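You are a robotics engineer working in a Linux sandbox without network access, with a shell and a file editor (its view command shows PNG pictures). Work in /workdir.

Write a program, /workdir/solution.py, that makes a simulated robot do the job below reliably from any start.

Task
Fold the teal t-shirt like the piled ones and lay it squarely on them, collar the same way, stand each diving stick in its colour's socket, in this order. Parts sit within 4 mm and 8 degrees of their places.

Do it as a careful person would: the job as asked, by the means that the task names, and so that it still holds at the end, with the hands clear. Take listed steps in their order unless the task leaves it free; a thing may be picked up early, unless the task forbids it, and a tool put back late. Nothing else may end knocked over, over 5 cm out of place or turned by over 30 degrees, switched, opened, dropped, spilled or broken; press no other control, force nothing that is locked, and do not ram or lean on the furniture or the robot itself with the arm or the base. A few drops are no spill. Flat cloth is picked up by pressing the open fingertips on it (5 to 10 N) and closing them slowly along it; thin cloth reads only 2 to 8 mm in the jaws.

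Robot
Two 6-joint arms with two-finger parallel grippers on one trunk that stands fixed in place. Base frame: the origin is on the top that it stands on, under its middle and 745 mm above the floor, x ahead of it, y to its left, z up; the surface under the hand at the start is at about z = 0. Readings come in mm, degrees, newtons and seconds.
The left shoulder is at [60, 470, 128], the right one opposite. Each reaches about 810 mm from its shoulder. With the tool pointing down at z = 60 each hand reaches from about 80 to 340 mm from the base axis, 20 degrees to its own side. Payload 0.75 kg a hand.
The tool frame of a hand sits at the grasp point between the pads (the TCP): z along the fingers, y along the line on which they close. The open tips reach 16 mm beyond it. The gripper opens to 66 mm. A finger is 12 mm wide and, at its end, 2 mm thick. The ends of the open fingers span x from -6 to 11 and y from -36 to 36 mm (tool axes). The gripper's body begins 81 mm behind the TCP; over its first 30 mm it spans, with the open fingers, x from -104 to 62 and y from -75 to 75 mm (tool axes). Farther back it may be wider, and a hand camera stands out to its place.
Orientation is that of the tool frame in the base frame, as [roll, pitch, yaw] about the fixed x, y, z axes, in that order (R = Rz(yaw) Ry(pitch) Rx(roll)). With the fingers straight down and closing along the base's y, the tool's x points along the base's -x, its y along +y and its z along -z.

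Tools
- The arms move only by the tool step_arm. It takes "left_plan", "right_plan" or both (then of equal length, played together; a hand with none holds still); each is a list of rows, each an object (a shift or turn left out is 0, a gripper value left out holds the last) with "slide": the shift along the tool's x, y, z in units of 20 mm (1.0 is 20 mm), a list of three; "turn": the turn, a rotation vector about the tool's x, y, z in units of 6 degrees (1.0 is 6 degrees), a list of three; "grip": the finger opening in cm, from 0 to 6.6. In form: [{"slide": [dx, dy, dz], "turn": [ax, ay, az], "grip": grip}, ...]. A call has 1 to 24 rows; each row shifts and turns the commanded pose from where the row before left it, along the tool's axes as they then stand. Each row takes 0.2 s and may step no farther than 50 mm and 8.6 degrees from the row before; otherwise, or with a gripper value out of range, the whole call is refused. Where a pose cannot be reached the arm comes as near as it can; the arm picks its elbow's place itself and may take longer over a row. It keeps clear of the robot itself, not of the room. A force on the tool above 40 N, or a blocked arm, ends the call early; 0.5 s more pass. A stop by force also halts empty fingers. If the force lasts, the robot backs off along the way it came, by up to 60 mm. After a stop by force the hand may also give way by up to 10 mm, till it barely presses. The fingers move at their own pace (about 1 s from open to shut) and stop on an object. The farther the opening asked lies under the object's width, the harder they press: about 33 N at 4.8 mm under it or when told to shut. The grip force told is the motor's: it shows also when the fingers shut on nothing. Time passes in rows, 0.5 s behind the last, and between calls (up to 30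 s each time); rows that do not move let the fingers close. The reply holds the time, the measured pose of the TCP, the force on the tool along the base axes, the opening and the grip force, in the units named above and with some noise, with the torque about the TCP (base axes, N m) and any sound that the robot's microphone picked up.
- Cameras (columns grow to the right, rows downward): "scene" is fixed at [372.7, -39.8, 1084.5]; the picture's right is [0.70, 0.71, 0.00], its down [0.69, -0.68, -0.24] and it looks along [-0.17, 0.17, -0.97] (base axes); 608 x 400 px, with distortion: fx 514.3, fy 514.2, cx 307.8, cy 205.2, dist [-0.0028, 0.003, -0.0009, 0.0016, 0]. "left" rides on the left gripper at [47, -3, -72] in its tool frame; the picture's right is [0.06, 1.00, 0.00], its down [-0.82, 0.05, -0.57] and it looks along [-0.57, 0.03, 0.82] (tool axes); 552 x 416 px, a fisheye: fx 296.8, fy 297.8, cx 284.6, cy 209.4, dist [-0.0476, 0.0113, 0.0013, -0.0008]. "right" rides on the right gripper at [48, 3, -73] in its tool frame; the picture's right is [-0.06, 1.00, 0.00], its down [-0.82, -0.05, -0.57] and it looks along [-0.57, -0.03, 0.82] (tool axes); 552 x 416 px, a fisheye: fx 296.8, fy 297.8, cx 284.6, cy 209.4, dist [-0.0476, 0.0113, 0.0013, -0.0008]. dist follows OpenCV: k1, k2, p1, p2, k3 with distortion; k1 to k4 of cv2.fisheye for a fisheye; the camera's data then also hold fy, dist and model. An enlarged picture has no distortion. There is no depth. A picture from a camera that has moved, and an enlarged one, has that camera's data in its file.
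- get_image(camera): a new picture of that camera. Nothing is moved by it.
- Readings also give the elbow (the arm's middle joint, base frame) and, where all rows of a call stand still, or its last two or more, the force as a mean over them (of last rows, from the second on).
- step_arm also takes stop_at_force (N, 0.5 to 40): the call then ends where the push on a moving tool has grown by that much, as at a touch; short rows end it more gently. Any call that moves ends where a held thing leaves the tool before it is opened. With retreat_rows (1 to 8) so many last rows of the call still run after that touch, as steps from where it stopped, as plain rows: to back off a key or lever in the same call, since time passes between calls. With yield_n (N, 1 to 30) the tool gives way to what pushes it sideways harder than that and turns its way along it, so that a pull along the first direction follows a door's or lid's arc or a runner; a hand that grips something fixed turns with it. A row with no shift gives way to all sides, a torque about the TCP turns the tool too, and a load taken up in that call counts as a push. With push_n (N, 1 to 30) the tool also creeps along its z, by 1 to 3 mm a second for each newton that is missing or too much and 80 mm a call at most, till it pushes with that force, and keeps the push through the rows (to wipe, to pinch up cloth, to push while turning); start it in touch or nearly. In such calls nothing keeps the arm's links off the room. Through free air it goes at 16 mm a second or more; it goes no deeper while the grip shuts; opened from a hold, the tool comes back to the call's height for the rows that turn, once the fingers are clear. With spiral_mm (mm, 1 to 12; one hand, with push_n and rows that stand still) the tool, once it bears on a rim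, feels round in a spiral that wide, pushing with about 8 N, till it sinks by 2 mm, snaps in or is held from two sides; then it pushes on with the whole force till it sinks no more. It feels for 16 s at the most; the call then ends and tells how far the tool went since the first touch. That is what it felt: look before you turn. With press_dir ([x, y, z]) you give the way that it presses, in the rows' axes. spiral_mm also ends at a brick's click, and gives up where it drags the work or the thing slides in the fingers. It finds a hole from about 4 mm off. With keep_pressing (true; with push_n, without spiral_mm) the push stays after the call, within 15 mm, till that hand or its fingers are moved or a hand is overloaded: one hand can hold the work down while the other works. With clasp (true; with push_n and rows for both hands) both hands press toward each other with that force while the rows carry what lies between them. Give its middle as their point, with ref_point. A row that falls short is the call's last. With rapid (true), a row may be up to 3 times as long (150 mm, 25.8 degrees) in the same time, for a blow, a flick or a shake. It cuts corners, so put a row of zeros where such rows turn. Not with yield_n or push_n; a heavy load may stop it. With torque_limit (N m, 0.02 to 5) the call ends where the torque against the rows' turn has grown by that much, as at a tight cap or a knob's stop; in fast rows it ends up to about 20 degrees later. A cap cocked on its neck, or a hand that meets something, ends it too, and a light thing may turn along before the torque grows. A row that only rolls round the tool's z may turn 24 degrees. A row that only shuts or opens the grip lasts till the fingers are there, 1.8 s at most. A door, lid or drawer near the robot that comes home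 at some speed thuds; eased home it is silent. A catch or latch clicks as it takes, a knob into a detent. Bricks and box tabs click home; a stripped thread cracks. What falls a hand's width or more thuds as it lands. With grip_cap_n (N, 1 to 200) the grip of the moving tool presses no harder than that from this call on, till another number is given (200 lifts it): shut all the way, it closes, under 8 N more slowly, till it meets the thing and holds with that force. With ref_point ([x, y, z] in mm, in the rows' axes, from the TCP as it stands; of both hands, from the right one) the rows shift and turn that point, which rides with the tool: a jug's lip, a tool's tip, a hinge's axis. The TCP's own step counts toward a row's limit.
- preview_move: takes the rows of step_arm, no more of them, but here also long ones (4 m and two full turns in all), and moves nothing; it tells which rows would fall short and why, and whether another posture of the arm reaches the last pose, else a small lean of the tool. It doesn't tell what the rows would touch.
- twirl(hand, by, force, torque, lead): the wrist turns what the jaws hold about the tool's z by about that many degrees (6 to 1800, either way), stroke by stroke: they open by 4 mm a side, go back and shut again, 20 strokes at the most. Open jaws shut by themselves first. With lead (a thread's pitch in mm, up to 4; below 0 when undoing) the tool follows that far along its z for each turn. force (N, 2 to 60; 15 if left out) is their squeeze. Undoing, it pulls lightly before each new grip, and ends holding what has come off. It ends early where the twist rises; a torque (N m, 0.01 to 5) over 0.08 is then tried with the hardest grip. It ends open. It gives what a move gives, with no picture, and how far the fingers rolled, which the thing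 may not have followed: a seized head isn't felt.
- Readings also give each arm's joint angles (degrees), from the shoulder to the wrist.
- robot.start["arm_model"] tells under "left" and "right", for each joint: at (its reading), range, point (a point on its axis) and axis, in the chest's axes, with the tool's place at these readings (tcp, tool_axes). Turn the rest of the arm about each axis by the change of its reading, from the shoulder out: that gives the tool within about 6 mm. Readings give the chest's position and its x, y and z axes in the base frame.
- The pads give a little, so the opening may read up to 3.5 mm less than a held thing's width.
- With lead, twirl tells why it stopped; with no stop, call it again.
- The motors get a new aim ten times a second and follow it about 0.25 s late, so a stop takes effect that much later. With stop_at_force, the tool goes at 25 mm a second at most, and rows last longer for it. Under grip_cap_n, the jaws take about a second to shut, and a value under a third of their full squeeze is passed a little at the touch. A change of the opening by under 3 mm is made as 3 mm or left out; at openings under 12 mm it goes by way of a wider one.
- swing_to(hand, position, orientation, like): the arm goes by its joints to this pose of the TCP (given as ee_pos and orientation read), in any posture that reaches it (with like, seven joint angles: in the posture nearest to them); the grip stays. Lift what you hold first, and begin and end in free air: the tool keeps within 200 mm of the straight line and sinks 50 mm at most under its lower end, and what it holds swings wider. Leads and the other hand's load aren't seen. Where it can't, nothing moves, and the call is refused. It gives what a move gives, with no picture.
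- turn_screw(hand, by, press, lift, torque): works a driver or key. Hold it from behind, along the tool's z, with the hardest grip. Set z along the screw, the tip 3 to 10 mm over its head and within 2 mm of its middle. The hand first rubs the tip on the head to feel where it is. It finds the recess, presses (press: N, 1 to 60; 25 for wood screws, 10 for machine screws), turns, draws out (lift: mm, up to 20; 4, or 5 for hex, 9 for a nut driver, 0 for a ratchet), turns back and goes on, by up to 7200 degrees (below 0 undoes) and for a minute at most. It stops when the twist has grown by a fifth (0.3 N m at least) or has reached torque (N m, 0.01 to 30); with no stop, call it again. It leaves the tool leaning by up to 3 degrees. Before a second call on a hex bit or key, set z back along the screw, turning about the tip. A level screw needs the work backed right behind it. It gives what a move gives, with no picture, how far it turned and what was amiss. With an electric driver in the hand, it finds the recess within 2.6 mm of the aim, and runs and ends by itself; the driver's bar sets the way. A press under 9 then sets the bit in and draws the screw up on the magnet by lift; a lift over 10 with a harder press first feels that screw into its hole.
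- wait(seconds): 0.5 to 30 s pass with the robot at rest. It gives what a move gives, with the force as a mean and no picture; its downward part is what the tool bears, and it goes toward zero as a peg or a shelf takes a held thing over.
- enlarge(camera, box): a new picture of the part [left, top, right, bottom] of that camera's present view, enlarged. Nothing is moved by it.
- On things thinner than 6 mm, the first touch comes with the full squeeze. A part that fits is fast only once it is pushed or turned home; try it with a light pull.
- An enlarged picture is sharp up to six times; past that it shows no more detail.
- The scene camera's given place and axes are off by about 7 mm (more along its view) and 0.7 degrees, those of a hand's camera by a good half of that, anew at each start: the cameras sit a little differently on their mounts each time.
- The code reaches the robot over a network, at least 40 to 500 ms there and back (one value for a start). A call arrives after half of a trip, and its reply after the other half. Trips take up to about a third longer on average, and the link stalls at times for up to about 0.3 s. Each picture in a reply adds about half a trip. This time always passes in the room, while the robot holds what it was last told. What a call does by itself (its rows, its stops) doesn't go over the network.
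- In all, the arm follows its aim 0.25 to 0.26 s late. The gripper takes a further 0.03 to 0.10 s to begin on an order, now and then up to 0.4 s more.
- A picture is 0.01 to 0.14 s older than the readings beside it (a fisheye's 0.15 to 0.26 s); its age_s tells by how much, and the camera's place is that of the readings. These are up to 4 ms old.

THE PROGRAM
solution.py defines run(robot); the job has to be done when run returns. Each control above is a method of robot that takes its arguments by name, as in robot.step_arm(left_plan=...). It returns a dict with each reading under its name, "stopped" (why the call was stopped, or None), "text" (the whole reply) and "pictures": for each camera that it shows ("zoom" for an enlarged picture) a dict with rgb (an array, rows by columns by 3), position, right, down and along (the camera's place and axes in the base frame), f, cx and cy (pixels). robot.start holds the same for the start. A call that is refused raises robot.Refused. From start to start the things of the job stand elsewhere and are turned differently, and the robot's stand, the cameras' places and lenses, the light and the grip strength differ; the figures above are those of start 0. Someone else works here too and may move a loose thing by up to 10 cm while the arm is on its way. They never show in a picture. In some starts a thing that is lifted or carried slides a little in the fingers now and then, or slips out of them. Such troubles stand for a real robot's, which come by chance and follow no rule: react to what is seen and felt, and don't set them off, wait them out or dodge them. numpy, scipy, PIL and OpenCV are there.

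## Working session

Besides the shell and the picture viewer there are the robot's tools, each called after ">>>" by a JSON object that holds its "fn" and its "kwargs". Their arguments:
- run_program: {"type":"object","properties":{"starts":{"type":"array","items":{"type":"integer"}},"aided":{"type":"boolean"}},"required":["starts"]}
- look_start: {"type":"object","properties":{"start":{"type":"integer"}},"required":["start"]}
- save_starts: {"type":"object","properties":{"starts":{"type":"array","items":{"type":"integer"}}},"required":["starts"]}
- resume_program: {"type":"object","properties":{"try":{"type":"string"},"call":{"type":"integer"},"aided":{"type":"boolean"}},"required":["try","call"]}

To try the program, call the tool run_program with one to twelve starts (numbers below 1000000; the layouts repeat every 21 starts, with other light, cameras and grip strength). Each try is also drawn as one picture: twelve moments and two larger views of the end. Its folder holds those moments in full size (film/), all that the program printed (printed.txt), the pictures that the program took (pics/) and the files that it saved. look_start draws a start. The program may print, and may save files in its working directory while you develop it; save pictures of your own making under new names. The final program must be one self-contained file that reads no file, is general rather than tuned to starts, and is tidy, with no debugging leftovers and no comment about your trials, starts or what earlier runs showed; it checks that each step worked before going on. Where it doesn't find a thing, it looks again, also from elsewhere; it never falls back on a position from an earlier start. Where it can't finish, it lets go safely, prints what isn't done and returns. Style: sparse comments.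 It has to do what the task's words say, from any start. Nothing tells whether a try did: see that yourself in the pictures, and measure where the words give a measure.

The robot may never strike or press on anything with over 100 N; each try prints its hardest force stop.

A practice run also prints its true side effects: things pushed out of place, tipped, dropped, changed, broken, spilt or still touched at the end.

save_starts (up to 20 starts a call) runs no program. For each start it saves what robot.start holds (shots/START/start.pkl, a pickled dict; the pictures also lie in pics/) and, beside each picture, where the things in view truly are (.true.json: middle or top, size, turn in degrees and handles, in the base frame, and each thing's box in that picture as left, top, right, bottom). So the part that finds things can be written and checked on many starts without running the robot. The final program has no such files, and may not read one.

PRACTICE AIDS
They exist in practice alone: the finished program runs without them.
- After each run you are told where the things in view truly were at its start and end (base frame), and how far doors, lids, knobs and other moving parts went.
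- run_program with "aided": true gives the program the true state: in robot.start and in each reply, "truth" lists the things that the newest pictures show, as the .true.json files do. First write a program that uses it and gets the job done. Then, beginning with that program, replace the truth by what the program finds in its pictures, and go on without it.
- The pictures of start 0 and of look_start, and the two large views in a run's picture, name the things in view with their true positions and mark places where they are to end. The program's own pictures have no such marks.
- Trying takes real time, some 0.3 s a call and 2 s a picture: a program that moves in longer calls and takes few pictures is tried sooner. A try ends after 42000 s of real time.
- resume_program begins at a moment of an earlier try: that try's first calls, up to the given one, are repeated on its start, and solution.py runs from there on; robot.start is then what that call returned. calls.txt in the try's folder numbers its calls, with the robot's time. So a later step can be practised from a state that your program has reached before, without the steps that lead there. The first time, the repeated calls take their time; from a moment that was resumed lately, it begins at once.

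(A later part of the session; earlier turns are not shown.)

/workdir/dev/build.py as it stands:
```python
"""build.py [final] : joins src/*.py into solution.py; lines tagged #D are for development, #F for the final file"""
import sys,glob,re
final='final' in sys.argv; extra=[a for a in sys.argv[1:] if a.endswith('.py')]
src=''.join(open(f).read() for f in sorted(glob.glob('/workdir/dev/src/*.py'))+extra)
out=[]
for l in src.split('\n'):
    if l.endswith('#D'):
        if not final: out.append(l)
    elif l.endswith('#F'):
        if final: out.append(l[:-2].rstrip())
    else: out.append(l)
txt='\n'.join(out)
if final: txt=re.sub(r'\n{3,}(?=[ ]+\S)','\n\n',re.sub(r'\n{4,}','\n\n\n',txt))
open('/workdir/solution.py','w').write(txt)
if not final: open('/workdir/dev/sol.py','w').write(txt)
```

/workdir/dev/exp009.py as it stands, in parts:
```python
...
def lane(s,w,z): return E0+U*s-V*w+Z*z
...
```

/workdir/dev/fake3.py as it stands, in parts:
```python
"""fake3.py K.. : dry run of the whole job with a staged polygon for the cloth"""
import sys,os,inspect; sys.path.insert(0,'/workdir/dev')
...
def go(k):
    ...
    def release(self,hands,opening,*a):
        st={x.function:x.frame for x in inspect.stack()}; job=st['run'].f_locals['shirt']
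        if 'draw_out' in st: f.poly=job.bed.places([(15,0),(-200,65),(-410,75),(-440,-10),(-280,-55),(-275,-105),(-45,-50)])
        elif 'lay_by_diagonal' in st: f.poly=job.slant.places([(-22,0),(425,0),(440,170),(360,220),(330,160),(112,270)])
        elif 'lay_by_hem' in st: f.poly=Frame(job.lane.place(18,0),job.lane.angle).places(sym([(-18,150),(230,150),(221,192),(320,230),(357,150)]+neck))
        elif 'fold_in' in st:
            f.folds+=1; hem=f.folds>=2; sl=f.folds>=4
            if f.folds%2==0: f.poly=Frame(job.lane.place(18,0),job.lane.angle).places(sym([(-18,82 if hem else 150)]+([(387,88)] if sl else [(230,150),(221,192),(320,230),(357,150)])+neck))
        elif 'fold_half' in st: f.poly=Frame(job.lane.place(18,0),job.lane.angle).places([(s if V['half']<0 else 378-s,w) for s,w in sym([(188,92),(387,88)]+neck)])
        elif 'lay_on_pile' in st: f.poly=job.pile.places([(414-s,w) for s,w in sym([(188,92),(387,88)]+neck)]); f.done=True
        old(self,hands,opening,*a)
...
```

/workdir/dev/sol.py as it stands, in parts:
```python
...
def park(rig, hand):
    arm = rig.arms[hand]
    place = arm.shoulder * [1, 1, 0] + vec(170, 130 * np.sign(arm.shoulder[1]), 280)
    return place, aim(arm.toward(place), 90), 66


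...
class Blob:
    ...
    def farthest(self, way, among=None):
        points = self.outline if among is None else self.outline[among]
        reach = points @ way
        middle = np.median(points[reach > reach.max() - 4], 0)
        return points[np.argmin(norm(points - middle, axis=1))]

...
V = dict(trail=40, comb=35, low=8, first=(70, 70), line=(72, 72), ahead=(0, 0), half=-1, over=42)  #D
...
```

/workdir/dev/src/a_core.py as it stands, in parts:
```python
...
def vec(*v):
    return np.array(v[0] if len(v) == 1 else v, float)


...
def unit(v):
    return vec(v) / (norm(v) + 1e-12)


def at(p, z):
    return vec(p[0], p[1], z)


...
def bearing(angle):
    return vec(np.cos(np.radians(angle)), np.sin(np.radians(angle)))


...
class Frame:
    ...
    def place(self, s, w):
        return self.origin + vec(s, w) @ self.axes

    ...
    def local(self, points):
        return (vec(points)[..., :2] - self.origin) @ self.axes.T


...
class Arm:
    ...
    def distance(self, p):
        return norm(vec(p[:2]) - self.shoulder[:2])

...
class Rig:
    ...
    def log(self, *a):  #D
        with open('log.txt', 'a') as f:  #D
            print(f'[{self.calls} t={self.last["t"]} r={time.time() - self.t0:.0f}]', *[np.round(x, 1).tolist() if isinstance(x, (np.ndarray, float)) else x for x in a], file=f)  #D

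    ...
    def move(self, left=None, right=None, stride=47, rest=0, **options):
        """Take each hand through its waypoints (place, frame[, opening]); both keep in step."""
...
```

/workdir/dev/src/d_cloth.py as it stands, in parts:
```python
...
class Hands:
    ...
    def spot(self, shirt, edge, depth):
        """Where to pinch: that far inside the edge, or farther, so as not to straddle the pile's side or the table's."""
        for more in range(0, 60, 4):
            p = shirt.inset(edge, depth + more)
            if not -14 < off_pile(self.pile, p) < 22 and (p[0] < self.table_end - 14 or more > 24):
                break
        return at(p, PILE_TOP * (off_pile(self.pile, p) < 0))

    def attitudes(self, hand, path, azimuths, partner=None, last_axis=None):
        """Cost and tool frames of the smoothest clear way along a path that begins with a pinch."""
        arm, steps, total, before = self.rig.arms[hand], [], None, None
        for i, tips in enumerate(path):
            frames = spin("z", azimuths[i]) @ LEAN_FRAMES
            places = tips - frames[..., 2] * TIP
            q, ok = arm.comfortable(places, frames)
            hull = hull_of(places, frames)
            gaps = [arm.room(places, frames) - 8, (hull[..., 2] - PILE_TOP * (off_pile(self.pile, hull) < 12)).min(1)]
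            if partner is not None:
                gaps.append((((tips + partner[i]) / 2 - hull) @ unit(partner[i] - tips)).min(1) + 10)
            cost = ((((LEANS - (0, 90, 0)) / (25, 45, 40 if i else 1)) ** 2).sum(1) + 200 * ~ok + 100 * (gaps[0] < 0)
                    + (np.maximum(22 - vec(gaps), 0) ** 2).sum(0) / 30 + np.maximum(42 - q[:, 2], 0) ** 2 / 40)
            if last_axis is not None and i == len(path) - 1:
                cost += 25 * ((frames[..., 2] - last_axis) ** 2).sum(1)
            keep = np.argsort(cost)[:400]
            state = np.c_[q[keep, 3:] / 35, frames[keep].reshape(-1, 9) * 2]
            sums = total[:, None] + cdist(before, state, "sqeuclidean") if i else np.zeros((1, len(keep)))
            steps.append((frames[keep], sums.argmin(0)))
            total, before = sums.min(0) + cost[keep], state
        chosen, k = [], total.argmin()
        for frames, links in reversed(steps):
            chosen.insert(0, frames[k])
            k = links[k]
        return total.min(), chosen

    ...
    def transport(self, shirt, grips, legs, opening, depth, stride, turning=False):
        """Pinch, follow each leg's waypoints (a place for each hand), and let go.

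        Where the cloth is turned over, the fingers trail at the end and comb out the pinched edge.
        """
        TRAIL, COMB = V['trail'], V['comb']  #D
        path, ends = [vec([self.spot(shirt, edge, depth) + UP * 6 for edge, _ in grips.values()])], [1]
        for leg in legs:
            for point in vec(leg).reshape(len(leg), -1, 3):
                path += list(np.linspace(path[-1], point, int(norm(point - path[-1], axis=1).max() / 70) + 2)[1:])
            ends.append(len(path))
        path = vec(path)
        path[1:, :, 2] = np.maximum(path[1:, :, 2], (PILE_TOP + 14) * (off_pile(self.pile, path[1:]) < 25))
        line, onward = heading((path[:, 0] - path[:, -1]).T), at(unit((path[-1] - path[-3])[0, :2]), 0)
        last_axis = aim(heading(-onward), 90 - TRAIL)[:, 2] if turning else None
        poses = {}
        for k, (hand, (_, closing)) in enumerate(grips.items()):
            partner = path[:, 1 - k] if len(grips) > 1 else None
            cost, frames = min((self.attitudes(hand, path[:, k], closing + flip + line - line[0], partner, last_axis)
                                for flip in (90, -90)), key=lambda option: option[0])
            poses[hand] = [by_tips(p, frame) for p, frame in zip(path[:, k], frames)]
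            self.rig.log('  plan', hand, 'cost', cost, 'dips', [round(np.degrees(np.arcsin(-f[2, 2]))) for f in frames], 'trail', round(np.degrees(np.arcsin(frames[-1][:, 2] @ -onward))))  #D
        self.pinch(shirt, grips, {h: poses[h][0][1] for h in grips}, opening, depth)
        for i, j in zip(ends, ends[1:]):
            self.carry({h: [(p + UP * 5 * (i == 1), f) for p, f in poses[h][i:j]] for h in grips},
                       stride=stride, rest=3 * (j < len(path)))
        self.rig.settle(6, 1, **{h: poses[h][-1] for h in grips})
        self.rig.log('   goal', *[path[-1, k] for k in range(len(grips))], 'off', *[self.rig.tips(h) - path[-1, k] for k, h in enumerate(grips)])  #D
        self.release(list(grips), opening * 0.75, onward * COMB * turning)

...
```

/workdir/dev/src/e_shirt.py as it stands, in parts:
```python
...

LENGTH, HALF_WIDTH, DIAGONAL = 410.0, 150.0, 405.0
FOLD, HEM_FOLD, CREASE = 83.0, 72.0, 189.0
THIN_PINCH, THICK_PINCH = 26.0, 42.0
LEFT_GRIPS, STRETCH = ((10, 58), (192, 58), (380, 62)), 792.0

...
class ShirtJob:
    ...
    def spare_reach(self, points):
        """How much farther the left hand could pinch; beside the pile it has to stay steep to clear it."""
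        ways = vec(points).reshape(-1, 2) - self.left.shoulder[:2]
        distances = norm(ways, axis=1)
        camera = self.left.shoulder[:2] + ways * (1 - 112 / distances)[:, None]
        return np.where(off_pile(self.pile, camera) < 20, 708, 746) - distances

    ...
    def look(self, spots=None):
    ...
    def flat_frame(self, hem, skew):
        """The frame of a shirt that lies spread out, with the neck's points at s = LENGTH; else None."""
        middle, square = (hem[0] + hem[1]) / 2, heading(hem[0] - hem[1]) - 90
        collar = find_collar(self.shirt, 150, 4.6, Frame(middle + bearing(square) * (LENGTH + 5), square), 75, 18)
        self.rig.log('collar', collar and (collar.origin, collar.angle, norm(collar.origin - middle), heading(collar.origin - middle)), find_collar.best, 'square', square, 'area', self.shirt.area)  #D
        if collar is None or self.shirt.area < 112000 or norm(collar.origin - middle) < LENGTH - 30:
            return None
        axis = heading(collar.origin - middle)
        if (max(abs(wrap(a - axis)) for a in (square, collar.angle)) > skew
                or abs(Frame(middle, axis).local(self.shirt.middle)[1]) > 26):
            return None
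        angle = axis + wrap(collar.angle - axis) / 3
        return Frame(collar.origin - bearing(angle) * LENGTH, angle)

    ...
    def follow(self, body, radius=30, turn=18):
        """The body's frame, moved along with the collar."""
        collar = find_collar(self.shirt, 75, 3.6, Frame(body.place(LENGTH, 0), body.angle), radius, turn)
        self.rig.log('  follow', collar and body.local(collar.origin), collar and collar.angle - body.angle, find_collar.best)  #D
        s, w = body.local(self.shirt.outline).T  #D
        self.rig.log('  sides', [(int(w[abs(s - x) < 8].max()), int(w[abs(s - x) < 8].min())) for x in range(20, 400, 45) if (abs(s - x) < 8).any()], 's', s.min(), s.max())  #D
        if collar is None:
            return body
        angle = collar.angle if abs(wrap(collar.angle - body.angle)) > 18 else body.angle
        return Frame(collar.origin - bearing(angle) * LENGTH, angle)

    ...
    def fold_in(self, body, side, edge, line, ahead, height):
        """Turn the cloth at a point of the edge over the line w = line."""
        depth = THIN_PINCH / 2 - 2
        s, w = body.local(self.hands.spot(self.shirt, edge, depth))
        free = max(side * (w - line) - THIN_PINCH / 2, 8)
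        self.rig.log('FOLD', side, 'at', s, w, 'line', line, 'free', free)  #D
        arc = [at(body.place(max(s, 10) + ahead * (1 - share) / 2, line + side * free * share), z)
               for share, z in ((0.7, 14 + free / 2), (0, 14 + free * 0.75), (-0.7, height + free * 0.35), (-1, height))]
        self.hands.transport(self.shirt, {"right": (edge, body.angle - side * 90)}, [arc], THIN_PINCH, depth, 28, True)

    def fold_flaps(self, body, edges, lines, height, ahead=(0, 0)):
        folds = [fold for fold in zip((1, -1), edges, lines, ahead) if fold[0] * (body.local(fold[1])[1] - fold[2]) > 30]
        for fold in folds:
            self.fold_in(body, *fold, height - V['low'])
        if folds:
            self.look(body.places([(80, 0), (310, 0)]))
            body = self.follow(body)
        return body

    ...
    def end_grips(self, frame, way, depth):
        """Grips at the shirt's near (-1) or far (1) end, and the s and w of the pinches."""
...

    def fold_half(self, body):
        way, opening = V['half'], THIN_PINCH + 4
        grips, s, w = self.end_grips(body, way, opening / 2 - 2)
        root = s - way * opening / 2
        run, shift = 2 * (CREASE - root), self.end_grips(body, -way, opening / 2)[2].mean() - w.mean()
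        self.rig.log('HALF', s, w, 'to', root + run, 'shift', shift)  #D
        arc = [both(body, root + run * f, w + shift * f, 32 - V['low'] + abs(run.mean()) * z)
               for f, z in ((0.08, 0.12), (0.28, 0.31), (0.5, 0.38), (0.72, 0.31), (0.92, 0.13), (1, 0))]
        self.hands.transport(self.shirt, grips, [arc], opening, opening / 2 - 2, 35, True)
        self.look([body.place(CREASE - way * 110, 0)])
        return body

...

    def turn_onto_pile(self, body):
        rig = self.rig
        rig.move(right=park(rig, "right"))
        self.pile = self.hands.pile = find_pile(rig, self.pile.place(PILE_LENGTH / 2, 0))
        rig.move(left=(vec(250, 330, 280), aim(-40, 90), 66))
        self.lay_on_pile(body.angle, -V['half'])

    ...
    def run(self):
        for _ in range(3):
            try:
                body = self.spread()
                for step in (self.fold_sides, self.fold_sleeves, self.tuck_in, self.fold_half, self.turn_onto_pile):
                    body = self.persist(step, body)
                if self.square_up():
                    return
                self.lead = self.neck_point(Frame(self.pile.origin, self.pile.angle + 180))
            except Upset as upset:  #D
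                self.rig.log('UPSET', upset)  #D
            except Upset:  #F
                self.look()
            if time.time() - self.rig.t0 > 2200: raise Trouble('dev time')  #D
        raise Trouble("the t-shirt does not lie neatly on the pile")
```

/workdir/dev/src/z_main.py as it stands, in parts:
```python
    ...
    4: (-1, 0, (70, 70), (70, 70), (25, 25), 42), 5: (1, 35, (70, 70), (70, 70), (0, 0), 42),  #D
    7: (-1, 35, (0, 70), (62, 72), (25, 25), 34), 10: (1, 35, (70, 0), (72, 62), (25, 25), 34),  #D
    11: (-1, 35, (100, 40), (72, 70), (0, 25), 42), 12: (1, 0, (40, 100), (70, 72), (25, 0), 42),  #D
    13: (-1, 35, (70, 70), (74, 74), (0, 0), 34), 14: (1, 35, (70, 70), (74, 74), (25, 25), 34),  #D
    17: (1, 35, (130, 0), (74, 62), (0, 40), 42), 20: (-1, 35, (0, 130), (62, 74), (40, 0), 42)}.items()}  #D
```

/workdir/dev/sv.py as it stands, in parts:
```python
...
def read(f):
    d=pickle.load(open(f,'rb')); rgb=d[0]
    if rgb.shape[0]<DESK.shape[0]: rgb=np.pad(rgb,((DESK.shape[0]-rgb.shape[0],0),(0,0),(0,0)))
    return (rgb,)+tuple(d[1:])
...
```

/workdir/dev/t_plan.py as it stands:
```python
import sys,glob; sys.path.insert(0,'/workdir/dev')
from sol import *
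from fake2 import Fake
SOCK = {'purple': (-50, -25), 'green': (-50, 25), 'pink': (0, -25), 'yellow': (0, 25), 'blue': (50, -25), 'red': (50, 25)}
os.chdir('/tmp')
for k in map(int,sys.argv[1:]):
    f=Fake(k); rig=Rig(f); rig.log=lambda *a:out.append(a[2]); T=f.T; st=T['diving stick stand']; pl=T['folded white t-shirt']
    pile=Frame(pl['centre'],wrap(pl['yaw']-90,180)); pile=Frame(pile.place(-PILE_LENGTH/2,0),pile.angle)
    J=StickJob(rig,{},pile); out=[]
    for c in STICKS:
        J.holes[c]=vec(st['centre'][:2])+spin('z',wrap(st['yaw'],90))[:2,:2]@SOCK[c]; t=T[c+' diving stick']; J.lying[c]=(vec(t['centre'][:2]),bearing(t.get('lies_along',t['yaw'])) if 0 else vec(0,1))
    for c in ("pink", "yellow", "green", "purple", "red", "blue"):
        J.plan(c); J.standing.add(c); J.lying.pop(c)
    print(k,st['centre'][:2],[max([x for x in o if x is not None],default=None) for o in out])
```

```bash
cd /workdir/dev && for k in 10 12; do grep -vE "survey|TRUE|want|shut|carried|hover" /tmp/fake_start$k/log.txt | sed 's/ t=[0-9.]* r=[0-9]*//' | cut -c1-170 | sed -n '3,22p'; done; for k in 17 20 0 3 11 13; do echo $k; grep -E "lane|  plan" /tmp/fake_start$k/log.txt | sed 's/ t=[0-9.]* r=[0-9]*//' | cut -c1-170 | (head -1; tail -4); done
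```

```text
[38] pile [246.2, -66.3] 24.9 228.1 192.3 None
[40] pile [244.6, -66.1] 25.1 228.9 192.6 None
[45] lane [170.0, -330.0] 21.0 edge 562.0 [2, -15, 1, 16, -7, 41, -17, -7, 17, 111, 56]
[45] bed [460.0, -100.0] 75.0 [60, 41, 53, 78, 52, 29, 40, 38]
[45] slant [290.0, -320.0] 80.0 [258, 107, 22, 46, 116, 47, 68, 187, 32, 64, 38, 106]
[45] DRAW OUT [340.5, -526.5] -80.6 lead None collar 4.516294 [0, 0]
[58] DIAGONAL [464.9, -89.8] [356.8, -523.2] 401.4
[58]   plan left cost 12.8 dips [44, 46, 46, 56, 62, 70, 80, 80, 80, 80, 80, 80, 90, 90, 90, 90, 90, 90] trail 0
[58]   plan right cost 2.7 dips [90, 90, 90, 90, 90, 90, 90, 90, 90, 90, 90, 90, 90, 90, 90, 90, 90, 90] trail 0
[69]    goal [359.7, 75.3, 25.0] [290.0, -320.0, 25.0] off [-0.0, -0.0, -0.0] [0.0, -0.0, 0.0]
[78] collar None 6.1094112 square 53.7 area 85304.0
[78] HEM [45.3, -162.0] [284.0, -337.3] 296.2 half 137.1
[78]   plan left cost 157.4 dips [55, 70, 70, 68, 62, 56, 50, 38, 30, 20, 19, 5, 5, 4, 2, 4, 19, 19, 30, 38, 44, 50, 56, 62, 62, 62, 62] trail 1
[78]   plan right cost 39.5 dips [90, 90, 90, 90, 90, 90, 90, 90, 70, 70, 50, 30, 30, 10, 10, 30, 30, 30, 50, 70, 70, 90, 90, 90, 90, 90, 70] trail -20
[91]    goal [137.7, -195.6, 22.0] [235.9, -451.5, 22.0] off [0.0, 0.0, -0.0] [-0.0, 0.0, -0.0]
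[102] collar (array([ 569.89071569, -176.17567152]), 20.812532251665942, np.float64(427.49559376677473), np.float64(20.995847791198564)) 1.1026597 square 21.0 area 136264
[102]   body [187.0, -322.7] 20.9 reach [-36.1, -20.3, -9.1] face up False
[102] HEM [118.0, -191.9] [223.5, -466.8] 294.5 half 136.3
[102]   plan left cost 70.0 dips [62, 62, 62, 56, 56, 50, 38, 30, 20, 19, 5, 5, 4, 2, 4, 19, 19, 30, 38, 44, 50, 56, 62, 62, 62, 62] trail 1
[102]   plan right cost 42.8 dips [56, 70, 80, 80, 90, 90, 90, 70, 70, 50, 30, 30, 10, 10, 30, 30, 30, 50, 70, 70, 90, 90, 90, 90, 90, 70] trail -20
[38] pile [211.1, -76.5] 18.8 227.5 191.5 None
[42] pile [210.3, -76.6] 19.2 227.7 191.1 None
[47] lane [160.0, -310.0] 18.0 edge 560.0 [-14, -3, 3, 1, -3, 55, -25, -13, 40, 99, 53]
[47] bed [420.0, -120.0] 80.0 [65, 45, 47, 81, 90, 37, 42, 40]
[47] slant [275.0, -335.0] 80.0 [255, 92, 30, 27, 129, 56, 57, 200, 29, 62, 37, 86]
[47] DRAW OUT [301.5, -473.3] -88.4 lead None collar 4.529214 [0, 0]
[60] DIAGONAL [423.4, -109.8] [353.4, -552.2] 401.3
[60]   plan left cost 9.9 dips [50, 44, 44, 50, 62, 70, 70, 70, 70, 70, 70, 70, 80, 90, 90, 90, 90] trail 0
[60]   plan right cost 3.5 dips [90, 90, 90, 90, 90, 90, 90, 90, 90, 90, 90, 90, 90, 90, 90, 90, 90] trail 0
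[71]    goal [344.7, 60.2, 25.0] [275.0, -335.0, 25.0] off [-0.0, -0.0, -0.0] [0.0, -0.0, -0.0]
[80] collar None 6.048952 square 53.6 area 85016.0
[80] FETCH [30.7, -177.2] [77.7, -140.0]
[80]   plan right cost 0.1 dips [90, 90, 90, 90] trail 0
[86]    goal [77.7, -140.0, 20.0] off [0.0, -0.0, 5.0]
[96] collar None 6.0663967 square 53.4 area 85288.0
[96] HEM [31.3, -176.0] [268.9, -352.4] 295.9 half 136.9
[96]   plan left cost 216.8 dips [62, 62, 68, 68, 62, 56, 50, 44, 30, 20, 5, 5, -10, -9, -10, 5, 15, 19, 30, 38, 50, 56, 62, 62, 62, 62, 62] trail 0
[96]   plan right cost 37.6 dips [90, 90, 90, 90, 90, 90, 90, 90, 70, 70, 50, 30, 30, 10, 10, 30, 30, 30, 50, 70, 90, 90, 90, 90, 90, 90, 70] trail -20
[96] UPSET the cloth lies out of reach
[104] collar None 6.0663967 square 53.4 area 85288.0
17
[46] lane [100.0, -160.0] 0.0 edge 562.0 [177, 134, 44, 52, 57, 172, 109, 148, 92, 30, 35]
20
[46] lane [100.0, -160.0] 0.0 edge 562.0 [177, 134, 45, 52, 57, 172, 150, 241, 92, 30, 35]
0
[47] lane [100.0, -160.0] 0.0 edge 562.0 [177, 134, 45, 52, 57, 172, 97, 109, 75, 30, 35]
3
[45] lane [160.0, -320.0] 21.0 edge 562.0 [14, 36, 15, 4, 3, 51, 96, 2, 63, 108, 46]
11
[45] lane [100.0, -160.0] 0.0 edge 562.0 [177, 134, 44, 52, 57, 172, 31, 110, 67, 30, 35]
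13
[45] lane [100.0, -160.0] 0.0 edge 562.0 [177, 134, 45, 52, 57, 172, 47, 63, 60, 30, 35]
```

```bash
cd /workdir/dev && python - <<'E'
def sub(path,a,b):
    s=open(path).read(); assert s.count(a)==1,(path,a,s.count(a)); open(path,'w').write(s.replace(a,b))
E_='src/e_shirt.py'
sub(E_,"= 410.0, 150.0, 405.0","= 428.0, 150.0, 405.0")
sub(E_,"83.0, 72.0, 189.0","83.0, 72.0, 207.0")
sub(E_,"((10, 58), (192, 58), (380, 62))","((13, 58), (398, 62))")
sub(E_,"bearing(square) * (LENGTH + 5)","bearing(square) * (LENGTH - 10)")
sub(E_,"< LENGTH - 30:","< LENGTH - 48:")
sub(E_,"max(s, 10)","max(s, 28)")
sub(E_,"[(80, 0), (310, 0)]","[(95, 0), (325, 0)]")
sub(E_,"range(20, 400, 45)","range(15, 420, 48)")
sub('fake3.py',"[(s if V['half']<0 else 378-s,w)","[(s if V['half']<0 else 378-s,w)")
E
for k in 17 20 0 3 11 13; do echo $k; grep -E "   plan" /tmp/fake_start$k/log.txt | sed 's/.*plan//' | cut -c1-170 | tail -4; done
```

```text
17
 left cost 37.6 dips [44, 44, 44, 50, 56, 56, 62, 62, 62, 62, 56, 56] trail -8
 right cost 15.2 dips [80, 80, 80, 80, 80, 80, 80, 80, 80, 80, 80, 80] trail 0
 left cost 19.3 dips [55, 55, 55, 55, 55, 55, 55, 55, 55, 70, 70, 70, 70, 70, 70, 62, 68, 68] trail -20
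 right cost 16.0 dips [70, 70, 70, 70, 70, 70, 70, 70, 70, 70, 70, 55, 50, 55, 55, 55, 62, 46] trail -40
20
 left cost 41.6 dips [50, 56, 56, 62, 62, 62, 62, 62, 56, 50, 44, 44] trail -2
 right cost 9.4 dips [70, 70, 70, 70, 70, 70, 70, 70, 70, 70, 70, 62] trail 21
 left cost 92.3 dips [44, 46, 46, 46, 46, 46, 46, 56, 62, 62, 62, 62, 62, 62, 62, 62, 56, 80] trail 0
 right cost 30.3 dips [62, 62, 62, 62, 62, 62, 62, 62, 62, 56, 50, 38, 28, 35, 46, 51, 56, 56] trail 13
0
 left cost 43.2 dips [55, 55, 55, 55, 55, 55, 55, 55, 55, 50, 50, 50] trail -11
 right cost 9.7 dips [70, 70, 70, 70, 70, 70, 70, 70, 70, 70, 70, 62] trail 20
 left cost 48.4 dips [44, 44, 44, 44, 44, 38, 38, 50, 56, 56, 56, 56, 56, 56, 56, 62, 70] trail 0
 right cost 38.1 dips [62, 62, 62, 62, 62, 62, 62, 62, 62, 62, 56, 50, 56, 62, 62, 62, 56] trail -12
3
 left cost 47.3 dips [44, 44, 44, 44, 38, 38, 38, 38, 38, 38, 38, 44] trail 0
 right cost 21.3 dips [70, 70, 70, 70, 70, 70, 70, 70, 70, 70, 70, 80] trail -3
 left cost 21.1 dips [44, 44, 44, 38, 38, 30, 30, 44, 50, 56, 56, 56, 56, 56, 56, 56, 56, 56] trail 0
 right cost 18.4 dips [55, 55, 70, 70, 70, 70, 70, 70, 70, 70, 70, 70, 55, 55, 70, 70, 70, 70] trail 0
11
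 left cost 44.3 dips [50, 50, 50, 56, 62, 62, 62, 56, 50, 50, 44, 38] trail 0
 right cost 9.4 dips [70, 70, 70, 70, 70, 70, 70, 70, 70, 70, 70, 68] trail 20
 left cost 36.3 dips [44, 46, 46, 46, 46, 46, 41, 46, 46, 46, 46, 46, 46, 46, 46, 46, 46, 46, 46, 43] trail 31
 right cost 26.0 dips [70, 70, 70, 70, 70, 70, 70, 70, 70, 55, 50, 37, 29, 39, 50, 50, 62, 62, 62, 62] trail 21
13
 left cost 41.5 dips [50, 50, 56, 62, 62, 62, 62, 62, 56, 50, 44, 44] trail 0
 right cost 9.4 dips [70, 70, 70, 70, 70, 70, 70, 70, 70, 70, 70, 68] trail 20
 left cost 33.1 dips [44, 46, 46, 46, 46, 46, 41, 50, 56, 62, 62, 62, 62, 62, 62, 62, 62, 62, 56] trail 13
 right cost 37.4 dips [70, 70, 70, 70, 70, 70, 70, 70, 70, 70, 70, 55, 55, 62, 62, 62, 62, 62, 62] trail -20
```

```bash
cd /workdir/dev && sed -i 's/unit(partner\[i\] - tips)).min(1) + 10)/unit(partner[i] - tips)).min(1) * 1.5 + 6)/' src/d_cloth.py && sed -i 's/job.slant.places(\[(-22,0),(425,0),(440,170),(360,220),(330,160),(112,270)\])/job.slant.places([(-22,0),(425,0),(440,170),(360,220),(330,160),(135,255)])\n        elif "fetch" in st: f.poly=f.poly+(30,10)/' fake3.py && python build.py && (python fake3.py 17 3 10 12 7 14 > /tmp/f1.txt 2>&1 & python fake3.py 20 0 11 13 4 5 > /tmp/f2.txt 2>&1; wait); cat /tmp/f1.txt /tmp/f2.txt | cut -c1-150 | tail -50;  for k in 10 12 17 20 0 3; do echo $k; grep -E "lane|FETCH|UPSET" /tmp/fake_start$k/log.txt | cut -c1-150 | head -4;  grep -E "   plan" /tmp/fake_start$k/log.txt | sed 's/.*plan//' | cut -c1-170 | tail -4; done
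```

```text
17 end 308.8 True
3 end 296.1 True
  no ik left [ 518. -133.   11.]
  low left [ 518. -133.   11.] -3
10 end 294.7 True
12 end 322.1 True
  low left [ 519. -111.   42.] -2
7 end 302.0 True
  no ik left [ 505. -104.   26.]
  no ik left [ 505. -104.   26.]
14 end 307.5 True
  low left [498. -93.  23.] -5
  low left [498. -93.  23.] -5
  low left [498. -93.  23.] -5
  low left [498. -93.  23.] -5
  low left [498. -93.  23.] -5
  low left [498. -93.  23.] -5
  low left [498. -93.  23.] -6
  low left [498. -93.  23.] -5
  low left [498. -93.  23.] -6
  low left [498. -93.  23.] -5
  low left [498. -93.  13.] -15
20 end 308.0 True
0 end 306.2 True
11 end 302.4 True
13 end 297.6 True
4 end 307.8 True
5 end 294.7 True
10
[45 t=60.9 r=21] lane [170.0, -340.0] 21.0 edge 562.0 [-7, -12, 11, -7, 41, -8, 2, 17, 119, 56]
 left cost 143.7 dips [30, 35, 35, 38, 38, 38, 35, 35, 35, 35, 35, 39] trail -3
 right cost 19.0 dips [70, 70, 70, 70, 70, 70, 70, 70, 70, 70, 70, 70] trail -3
 left cost 107.1 dips [38, 38, 38, 30, 30, 30, 20, 38, 50, 56, 62, 62, 62, 62, 62, 62, 62, 62, 56] trail -12
 right cost 16.0 dips [55, 55, 70, 70, 70, 70, 70, 70, 70, 70, 70, 55, 70, 70, 70, 70, 70, 70, 70] trail 0
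12
[47 t=63.2 r=23] lane [170.0, -310.0] 18.0 edge 560.0 [-15, -9, 20, -13, 45, -22, -10, 45, 94, 63]
[80 t=118.3 r=27] FETCH [49.3, -158.0] [98.5, -123.6]
 left cost 274.9 dips [38, 38, 38, 38, 38, 38, 41, 41, 41, 46, 46, 50] trail -1
 right cost 20.9 dips [70, 70, 70, 70, 70, 70, 70, 70, 70, 70, 70, 70] trail 0
 left cost 108.4 dips [44, 44, 44, 38, 38, 30, 30, 44, 50, 56, 56, 56, 56, 56, 56, 56] trail -12
 right cost 15.1 dips [55, 55, 70, 70, 70, 70, 70, 70, 70, 70, 70, 70, 70, 70, 70, 70] trail 0
17
[46 t=61.1 r=24] lane [100.0, -160.0] 0.0 edge 562.0 [176, 34, 52, 57, 172, 109, 148, 92, 30, 35]
 left cost 38.0 dips [44, 44, 44, 50, 50, 56, 62, 62, 62, 62, 56, 56] trail -7
 right cost 15.9 dips [70, 70, 70, 70, 70, 70, 70, 70, 70, 70, 70, 80] trail 0
 left cost 21.8 dips [55, 55, 55, 55, 55, 55, 55, 55, 55, 70, 70, 70, 70, 70, 70, 62, 68, 68] trail -20
 right cost 17.4 dips [70, 70, 70, 70, 70, 70, 70, 70, 70, 70, 70, 55, 50, 50, 55, 50, 50, 39] trail -40
20
[46 t=60.5 r=28] lane [100.0, -160.0] 0.0 edge 562.0 [177, 34, 52, 57, 172, 150, 241, 92, 30, 35]
 left cost 42.0 dips [50, 56, 56, 62, 62, 62, 62, 62, 56, 50, 44, 44] trail -2
 right cost 9.4 dips [70, 70, 70, 70, 70, 70, 70, 70, 70, 70, 70, 62] trail 21
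 left cost 95.3 dips [40, 40, 40, 40, 40, 40, 40, 55, 70, 70, 70, 70, 70, 70, 70, 70, 68, 68] trail -17
 right cost 31.6 dips [56, 56, 56, 56, 56, 62, 62, 62, 62, 56, 50, 38, 28, 35, 46, 51, 56, 56] trail 13
0
[47 t=63.0 r=23] lane [100.0, -160.0] 0.0 edge 562.0 [177, 34, 52, 57, 172, 97, 109, 75, 30, 35]
 left cost 42.3 dips [55, 55, 55, 55, 55, 55, 55, 55, 55, 50, 50, 50] trail -11
 right cost 9.7 dips [70, 70, 70, 70, 70, 70, 70, 70, 70, 70, 70, 62] trail 20
 left cost 58.0 dips [44, 44, 44, 44, 44, 38, 38, 50, 56, 62, 62, 62, 62, 62, 56, 56, 51] trail -19
 right cost 36.5 dips [70, 70, 70, 70, 70, 70, 70, 70, 70, 70, 55, 40, 55, 55, 55, 55, 62] trail 0
3
[45 t=62.3 r=22] lane [160.0, -320.0] 21.0 edge 562.0 [14, 10, 4, 3, 51, 96, 2, 63, 108, 46]
 left cost 45.5 dips [44, 44, 44, 44, 44, 44, 44, 44, 44, 44, 44, 44] trail -2
 right cost 22.1 dips [70, 70, 70, 70, 70, 70, 70, 70, 70, 70, 70, 80] trail -2
 left cost 21.9 dips [44, 44, 44, 38, 38, 30, 30, 44, 56, 62, 62, 62, 62, 62, 62, 62, 56, 56] trail 0
 right cost 17.0 dips [55, 55, 70, 70, 70, 70, 70, 70, 70, 70, 70, 70, 55, 55, 70, 70, 70, 70] trail 0
```

```bash
cd /workdir/dev && python - <<'E'
def sub(path,a,b):
    s=open(path).read(); assert s.count(a)==1,(path,a,s.count(a)); open(path,'w').write(s.replace(a,b))
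sub('src/d_cloth.py',"+ 200 * ~ok + 100 * (gaps[0] < 0)\n","+ 200 * ~ok\n                    + 100 * (gaps[0] < 0) + 100 * (gaps[1] < 10)")
sub('src/d_cloth.py',"(gaps[1] < 10)                    + (np.maximum(22 - vec(gaps), 0) ** 2).sum(0) / 30 + np.maximum","(gaps[1] < 10) + (np.maximum(22 - vec(gaps), 0) ** 2).sum(0) / 30\n                    + np.maximum")
sub('src/d_cloth.py',"self.rig.log('  plan', hand, 'cost', cost,","self.rig.log('  plan', hand, 'cost', cost, 'far', round(self.rig.arms[hand].distance(path[0, k])),")
E
python build.py && (python fake3.py 10 12 14 > /tmp/f1.txt 2>&1 & python fake3.py 20 7 0 > /tmp/f2.txt 2>&1; wait); cat /tmp/f1.txt /tmp/f2.txt | cut -c1-150 | tail -50;  for k in 10 12 14 20 7; do echo $k; grep -E "lane|FETCH|UPSET" /tmp/fake_start$k/log.txt | cut -c1-150 | head -4;  grep -E "   plan left" /tmp/fake_start$k/log.txt | sed 's/.*plan//' | cut -c1-170 | tail -3; done
```

```text
  no ik left [ 518. -133.   11.]
  low left [ 518. -133.   11.] -3
10 end 294.7 True
12 end 344.3 True
  no ik left [ 505. -104.   26.]
  no ik left [ 505. -104.   26.]
14 end 307.5 True
  hands near 4 [135. 287.  75.] [138. 161.  76.]
  hands near 4 [135. 287.  75.] [138. 161.  76.]
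20 end 303.2 True
7 end 301.0 True
0 end 306.2 True
10
[45 t=60.9 r=20] lane [170.0, -340.0] 21.0 edge 562.0 [-7, -12, 11, -7, 41, -8, 2, 17, 119, 56]
 left cost 85.4 far 610 dips [80, 68, 68, 68, 62, 56, 50, 38, 30, 20, 5, 5, 5, 4, -9, 4, 15, 19, 30, 38, 44, 50, 56, 62, 62, 62, 62] trail 0
 left cost 343.7 far 768 dips [30, 35, 35, 38, 38, 38, 35, 35, 35, 35, 35, 39] trail -3
 left cost 211.2 far 758 dips [38, 35, 38, 30, 30, 30, 20, 38, 50, 56, 62, 62, 62, 62, 62, 62, 62, 62, 56] trail -12
12
[47 t=63.2 r=20] lane [170.0, -310.0] 18.0 edge 560.0 [-15, -9, 20, -13, 45, -22, -10, 45, 94, 63]
[80 t=118.3 r=22] FETCH [49.3, -158.0] [98.5, -123.6]
[96 t=141.6 r=24] FETCH [79.3, -147.4] [126.2, -110.0]
[176 t=257.9 r=29] UPSET the cloth lies out of reach
 left cost 385.2 far 766 dips [50, 35, 35, 38, 38, 38, 41, 41, 41, 46, 46, 50] trail -1
 left cost 272.4 far 761 dips [38, 38, 38, 38, 38, 38, 41, 41, 41, 46, 46, 50] trail -3
 left cost 176.6 far 732 dips [50, 50, 44, 44, 38, 30, 30, 44, 50, 56, 56, 56, 56, 56, 56, 56] trail -12
14
[43 t=59.4 r=18] lane [100.0, -170.0] 0.0 edge 560.0 [167, 26, 32, 55, 170, 25, 24, 33, 39, 35]
 left cost 64.0 far 658 dips [62, 62, 62, 62, 62, 62, 62, 56, 44, 30, 19, 15, 4, -10, 5, 15, 19, 28, 41, 51, 62, 70, 80, 80, 68, 68] trail -22
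 left cost 42.5 far 735 dips [44, 44, 44, 44, 50, 56, 56, 62, 62, 62, 62, 56] trail -8
 left cost 21.6 far 584 dips [70, 70, 70, 70, 70, 55, 55, 55, 70, 80, 80, 80, 80, 80, 80, 80, 80, 80, 80] trail 0
20
[46 t=60.5 r=23] lane [100.0, -160.0] 0.0 edge 562.0 [177, 34, 52, 57, 172, 150, 241, 92, 30, 35]
 left cost 63.4 far 626 dips [70, 70, 70, 70, 70, 62, 56, 51, 41, 28, 19, 4, -9, -10, 5, 15, 23, 35, 46, 56, 62, 70, 80, 90, 90, 70] trail -20
 left cost 42.0 far 570 dips [50, 56, 56, 62, 62, 62, 62, 62, 56, 50, 44, 44] trail -2
 left cost 155.8 far 722 dips [44, 44, 44, 44, 44, 38, 38, 50, 56, 56, 56, 56, 56, 56, 56, 56, 56, 49] trail -36
7
[45 t=61.9 r=23] lane [110.0, -180.0] 0.0 edge 562.0 [118, 12, 20, 47, 162, 19, 23, 34, 41, 45]
 left cost 64.4 far 630 dips [70, 70, 70, 70, 70, 62, 56, 44, 30, 20, 5, -9, -10, -8, 5, 15, 28, 41, 51, 56, 70, 80, 90, 90, 70] trail -20
 left cost 56.4 far 592 dips [70, 70, 70, 70, 55, 55, 55, 55, 50, 50, 46, 49] trail -21
 left cost 37.4 far 747 dips [44, 41, 46, 46, 46, 41, 35, 46, 56, 62, 62, 62, 62, 62, 62, 62, 62, 56] trail 13
```

```bash
cd /workdir/dev && python - <<'E'
def sub(path,a,b):
    s=open(path).read(); assert s.count(a)==1,(path,a,s.count(a)); open(path,'w').write(s.replace(a,b))
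E_='src/e_shirt.py'
sub(E_,"((13, 58), (398, 62))","((13, 62), (388, 80))")
sub(E_,'''    def turn_onto_pile(self, body):
        rig = self.rig
''','''    def draw_nearer(self, body):
        """Where the left hand cannot get at the collar's end, the right one draws the folded shirt over by its side."""
        short = 4 - self.spare_reach(self.hands.spot(self.shirt, self.end_grips(body, -V['half'], 18)[0]["left"][0], 18)[:2])[0]
        if short > 0:
            s = body.local(self.shirt.outline)[:, 0]
            edge = self.shirt.farthest(body.axes[1], np.abs(s - (s.max() + s.min()) / 2 - 10) < 8)
            to = self.hands.spot(self.shirt, edge, 13)[:2] + body.axes[1] * min(short + 25, 55)
            self.rig.log('NEARER', short)  #D
            self.hands.transport(self.shirt, {"right": (edge, body.angle + 90)}, [[at(to, 18), at(to, 16)]], 32, 13, 20)
            self.look([body.place(320, 40)])
        return body

    def turn_onto_pile(self, body):
        rig = self.rig
''')
sub(E_,"self.tuck_in, self.fold_half, self.turn_onto_pile):","self.tuck_in, self.fold_half,\n                             self.draw_nearer, self.turn_onto_pile):")
sub('src/d_cloth.py',"unit((path[-1] - path[-3])[0, :2])","unit((path[-1] - path[-3])[0, :2])")
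sub('fake3.py',"        elif 'lay_on_pile' in st","        elif 'draw_nearer' in st: f.poly=f.poly+job.lane.axes[1]*40\n        elif 'lay_on_pile' in st")
sub('src/z_main.py',"10: (1, 35,","10: (-1, 35,")
sub('src/z_main.py',"12: (1, 0,","12: (-1, 35,")
sub('src/z_main.py',"7: (-1, 35,","7: (1, 35,")
sub('src/z_main.py',"11: (-1, 35,","11: (1, 0,")
E
python build.py && (python fake3.py 10 12 14 > /tmp/f1.txt 2>&1 & python fake3.py 2 9 7 > /tmp/f2.txt 2>&1; wait); cat /tmp/f1.txt /tmp/f2.txt | cut -c1-150 | tail -50;  for k in 10 12 2 9 14 7; do echo $k; grep -E "lane|FETCH|UPSET|NEARER" /tmp/fake_start$k/log.txt | cut -c1-150 | head -5;  grep -E "   plan left" /tmp/fake_start$k/log.txt | sed 's/.*plan//' | cut -c1-170 | tail -2; done
```

```text
  no ik left [ 158. -270.   13.]
10 end 305.0 True
12 end 360.2 True
14 end 303.3 True
  low left [ 157. -277.   11.] -3
2 end 309.6 True
9 end 307.9 True
7 end 309.8 True
10
[45 t=60.9 r=24] lane [170.0, -340.0] 21.0 edge 562.0 [-3, 8, 11, -7, 41, -8, 2, 17, 119, 56]
[156 t=240.1 r=34] NEARER 28.9
 left cost 336.4 far 756 dips [38, 36, 38, 38, 38, 38, 38, 38, 38, 38, 38, 38] trail -1
 left cost 43.3 far 731 dips [44, 44, 44, 44, 38, 38, 30, 44, 56, 62, 62, 62, 62, 62, 56, 56, 56] trail -8
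12
[47 t=63.2 r=21] lane [170.0, -320.0] 18.0 edge 560.0 [-21, 3, 12, -13, 45, -13, 0, 44, 102, 63]
[80 t=118.3 r=24] FETCH [49.3, -158.0] [100.2, -126.2]
[96 t=141.8 r=25] FETCH [79.3, -147.7] [128.4, -113.1]
[191 t=288.5 r=32] NEARER 33.6
 left cost 345.0 far 738 dips [44, 44, 44, 44, 38, 38, 38, 38, 35, 35, 35, 35] trail -6
 left cost 55.7 far 737 dips [44, 44, 44, 44, 38, 38, 30, 44, 56, 62, 62, 62, 56, 51, 56] trail -15
2
[45 t=61.5 r=23] lane [170.0, -350.0] 21.0 edge 560.0 [-13, 0, 2, -9, 39, -25, 20, 29, 127, 56]
[158 t=246.2 r=31] NEARER 34.0
 left cost 223.5 far 767 dips [30, 35, 30, 30, 30, 30, 30, 30, 30, 30, 30, 35] trail -6
 left cost 32.4 far 736 dips [44, 44, 44, 44, 38, 38, 30, 38, 44, 50, 56, 62, 62, 56, 56] trail 15
9
[47 t=62.8 r=21] lane [170.0, -340.0] 21.0 edge 560.0 [-3, 8, 11, -9, 39, -4, 31, 36, 119, 56]
[158 t=242.4 r=30] NEARER 26.3
 left cost 168.0 far 756 dips [38, 38, 38, 38, 38, 38, 38, 38, 38, 38, 35, 35] trail -8
 left cost 31.5 far 728 dips [44, 44, 44, 44, 44, 38, 30, 44, 56, 62, 62, 62, 56, 56, 56] trail 15
14
[43 t=59.4 r=18] lane [110.0, -180.0] 0.0 edge 560.0 [160, 32, 19, 45, 160, 35, 34, 38, 42, 45]
 left cost 45.6 far 749 dips [44, 46, 46, 46, 50, 50, 56, 56, 56, 56, 56, 56] trail -8
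 left cost 13.5 far 595 dips [70, 70, 70, 70, 55, 55, 50, 55, 70, 70, 70, 70, 70, 70, 70, 70, 70, 70, 70] trail 0
7
[45 t=61.9 r=20] lane [120.0, -180.0] 0.0 edge 562.0 [121, 26, 27, 37, 152, 19, 23, 39, 36, 55]
 left cost 143.8 far 754 dips [38, 41, 46, 46, 50, 50, 56, 62, 62, 62, 62, 62] trail 0
 left cost 12.7 far 594 dips [70, 70, 70, 70, 55, 55, 50, 55, 70, 70, 70, 70, 70, 70, 70, 70, 70, 70, 70] trail 0
```

```bash
cd /workdir/dev && grep -A14 "HALF" /workdir/runs/015_start94/log.txt | sed 's/ t=[0-9.]* r=[0-9]*//' | cut -c1-170; grep -h "lane" /workdir/runs/015_start{94,96}/log.txt; for f in /workdir/runs/015_start*/log.txt; do awk '/plan left/{match($0,/dips \[[0-9]+/); d=substr($0,RSTART+6,RLENGTH-6)} /want left/{w=$0} /shut l:/{if(d!="" && d<46){print d, $0; d=""}}' $f | cut -c1-100; done | sort -n | head -20
```

```text
[160] HALF [19.7, 9.8] [50.9, -78.0] to [311.3, 321.2]
[160]   plan left cost 178.1 dips [38, 38, 38, 38, 38, 38, 38, 38, 38] trail 7
[160]   plan right cost 37.0 dips [55, 55, 70, 70, 80, 80, 80, 80, 68] trail 21
[162]   hover right edge off -2.0 shift [-2.0, 0.0]
[164]   hover left edge off 2.0 shift [0.0, 1.0]
[165]    want left [164.0, -281.0, 9.1] at [161.1, -285.0, 17.4]
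[166] shut l:[171, -285, 17] F[0, -2, 9] w6.1 g4.7 
[166]    want right [191.0, -408.0, 7.2] at [192.3, -406.9, 7.4]
[167] shut r:[191, -407, 3] F[3, -1, 9] w2.9 g32.8 
[168] carried l:[429, -180, 22] F[-15, 16, 5] w3.2 g33.1 r:[482, -304, 31] F[-14, -6, 0] w2.9 g33.4 
[169]    goal [438.2, -182.0, 31.5] [486.1, -302.1, 31.5] off [-0.0, 0.6, -4.8] [-3.0, -1.5, -0.8]
[174] survey right 1 area 47944 cut 0
[174]    TRUE [[469, -301, 34], [475, -162, 25], [463, -242, 13], [423, -206, 11]] [539.0, -228.0, 2.0] {'top_z': 53.0, 'lies_open': 0.32}
[174]   follow [411.8, -8.1] -9.6 2.3500502
[174]   sides [(120, -104), (116, -108), (113, -107), (110, -103), (108, -91)] s 172.9 417.2
[45 t=74.9 r=205] lane [170.0, -320.0] 18.0 edge 570.0 [-22, -2, 4, 12, 10, 55, -26, 3, 29, 102, 63]
[45 t=80.4 r=213] lane [170.0, -310.0] 18.0 edge 564.0 [-12, 7, 13, 20, 4, 49, -19, -7, 48, 94, 63]
38 [147 t=243.1 r=2495] shut l:[93, -115, 10] F[0, 5, 10] w5.8 g3.4 
38 [166 t=274.2 r=3066] shut l:[171, -285, 17] F[0, -2, 9] w6.1 g4.7 
38 [180 t=317.1 r=3503] shut l:[160, -185, 56] F[2, 21, 1] w25.9 g0.0 
38 [212 t=369.5 r=3883] shut l:[161, -183, 57] F[4, 20, 1] w25.9 g0.1 
38 [243 t=421.2 r=4167] shut l:[160, -188, 55] F[4, 21, 2] w25.9 g0.1 
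44 [143 t=292.7 r=2852] shut l:[118, -110, 7] F[-1, 7, 10] w3.2 g7.3 
```

```bash
cd /workdir/dev && python - <<'E'
def sub(path,a,b):
    s=open(path).read(); assert s.count(a)==1,(path,a,s.count(a)); open(path,'w').write(s.replace(a,b))
E_='src/e_shirt.py'
s=open(E_).read()
i=s.index("    def draw_nearer("); j=s.index("    def turn_onto_pile(")
s=s[:i]+s[j:]
s=s.replace("    def fold_half(self, body):\n        way, opening = V['half'], THIN_PINCH + 4\n",'''    def draw_nearer(self, body, way, inward):
        """Where the left hand cannot get at an end, the right one draws it over by its side, that far from the end."""
        _, s, w = self.end_grips(body, way, 15)
        short = -self.spare_reach(body.place(s[0], w[0]))[0]
        if short > 0:
            among = np.abs(body.local(self.shirt.outline)[:, 0] - s[0] + way * inward) < 8
            edge = self.shirt.farthest(body.axes[1], among)
            to = self.hands.spot(self.shirt, edge, 13)[:2] + body.axes[1] * min(short + 20, 55)
            self.rig.log('NEARER', way, short)  #D
            self.hands.transport(self.shirt, {"right": (edge, body.angle + 90)}, [[at(to, 18), at(to, 16)]], 30, 13, 20)
            self.look([body.place(CREASE + way * 110, 30)])

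    def fold_half(self, body):
        way, opening = V['half'], THIN_PINCH + 4
        self.draw_nearer(body, way, 10)
''')
s=s.replace("        rig = self.rig\n        rig.move(right=park(rig, \"right\"))\n        self.pile =","        rig = self.rig\n        self.draw_nearer(body, -V['half'], 75)\n        rig.move(right=park(rig, \"right\"))\n        self.pile =")
s=s.replace("self.tuck_in, self.fold_half,\n                             self.draw_nearer, self.turn_onto_pile):","self.tuck_in, self.fold_half, self.turn_onto_pile):")
open(E_,'w').write(s)
sub('fake3.py',"        elif 'draw_nearer' in st: f.poly=f.poly+job.lane.axes[1]*40\n","")
sub('fake3.py',"        elif 'fold_half' in st","        elif 'draw_nearer' in st: f.poly=f.poly+job.lane.axes[1]*35*((job.lane.local(f.poly)[:,:1]<100)|('fold_half' not in st))\n        elif 'fold_half' in st")
E
python build.py && (python fake3.py 10 12 14 > /tmp/f1.txt 2>&1 & python fake3.py 2 7 3 > /tmp/f2.txt 2>&1; wait); cat /tmp/f1.txt /tmp/f2.txt | cut -c1-150 | tail -50;  for k in 10 12 2 14 7 3; do echo $k; grep -E "UPSET|NEARER" /tmp/fake_start$k/log.txt | cut -c1-150 | head -5;  grep -E "   plan left" /tmp/fake_start$k/log.txt | sed 's/.*plan//' | cut -c1-170 | tail -2; done; python fake3.py 20 sticks | tail; python t_plan.py 17 20
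```

```text
10 end 323.7 True
12 end 372.9 True
14 end 322.4 True
2 end 329.5 True
7 end 329.3 True
3 end 317.5 True
10
[141 t=212.3 r=33] NEARER -1 10.5
[168 t=259.2 r=35] NEARER 1 23.1
 left cost 167.4 far 725 dips [50, 50, 44, 44, 44, 44, 38, 38, 38, 38, 38, 38] trail -4
 left cost 43.5 far 735 dips [44, 44, 44, 44, 38, 38, 30, 44, 56, 62, 62, 62, 62, 62, 56, 56, 56] trail -6
12
[176 t=260.3 r=32] NEARER -1 29.6
[203 t=308.2 r=34] NEARER 1 27.0
 left cost 189.8 far 703 dips [56, 56, 50, 50, 50, 44, 44, 44, 38, 38, 35, 41] trail -10
 left cost 48.5 far 741 dips [44, 44, 44, 44, 38, 38, 30, 44, 56, 62, 62, 62, 56, 56, 56] trail -12
2
[143 t=218.0 r=32] NEARER -1 19.7
[170 t=265.9 r=34] NEARER 1 31.2
 left cost 175.4 far 731 dips [50, 44, 44, 44, 44, 38, 38, 38, 38, 38, 35, 35] trail -10
 left cost 36.1 far 745 dips [44, 44, 44, 38, 38, 30, 30, 38, 44, 50, 56, 56, 56, 56, 56] trail 16
14
[140 t=215.3 r=25] NEARER 1 1.9
 left cost 38.9 far 745 dips [44, 46, 46, 50, 50, 56, 56, 56, 56, 56, 56, 62] trail 1
 left cost 13.5 far 595 dips [70, 70, 70, 70, 55, 55, 50, 55, 70, 70, 70, 70, 70, 70, 70, 70, 70, 70, 70] trail 0
7
[141 t=223.1 r=31] NEARER 1 6.4
 left cost 36.9 far 749 dips [44, 46, 46, 51, 51, 56, 56, 56, 56, 56, 56, 62] trail 0
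 left cost 12.7 far 594 dips [70, 70, 70, 70, 55, 55, 50, 55, 70, 70, 70, 70, 70, 70, 70, 70, 70, 70, 70] trail 0
3
[141 t=214.3 r=32] NEARER 1 0.9
 left cost 35.5 far 743 dips [44, 44, 44, 44, 44, 44, 44, 50, 50, 50, 50, 56] trail 1
 left cost 21.9 far 740 dips [44, 44, 44, 38, 38, 30, 30, 44, 56, 62, 62, 62, 62, 62, 62, 62, 56, 56] trail 0
Not done (diving sticks): not standing in their sockets: the yellow, blue, green, red, pink, purple stick
20 end 517.6 0
17 [245.0, 485.0] [14, 19, 19, None, 19, 19]
20 [245.0, 485.0] [16, 16, 2, None, 19, 13]
```

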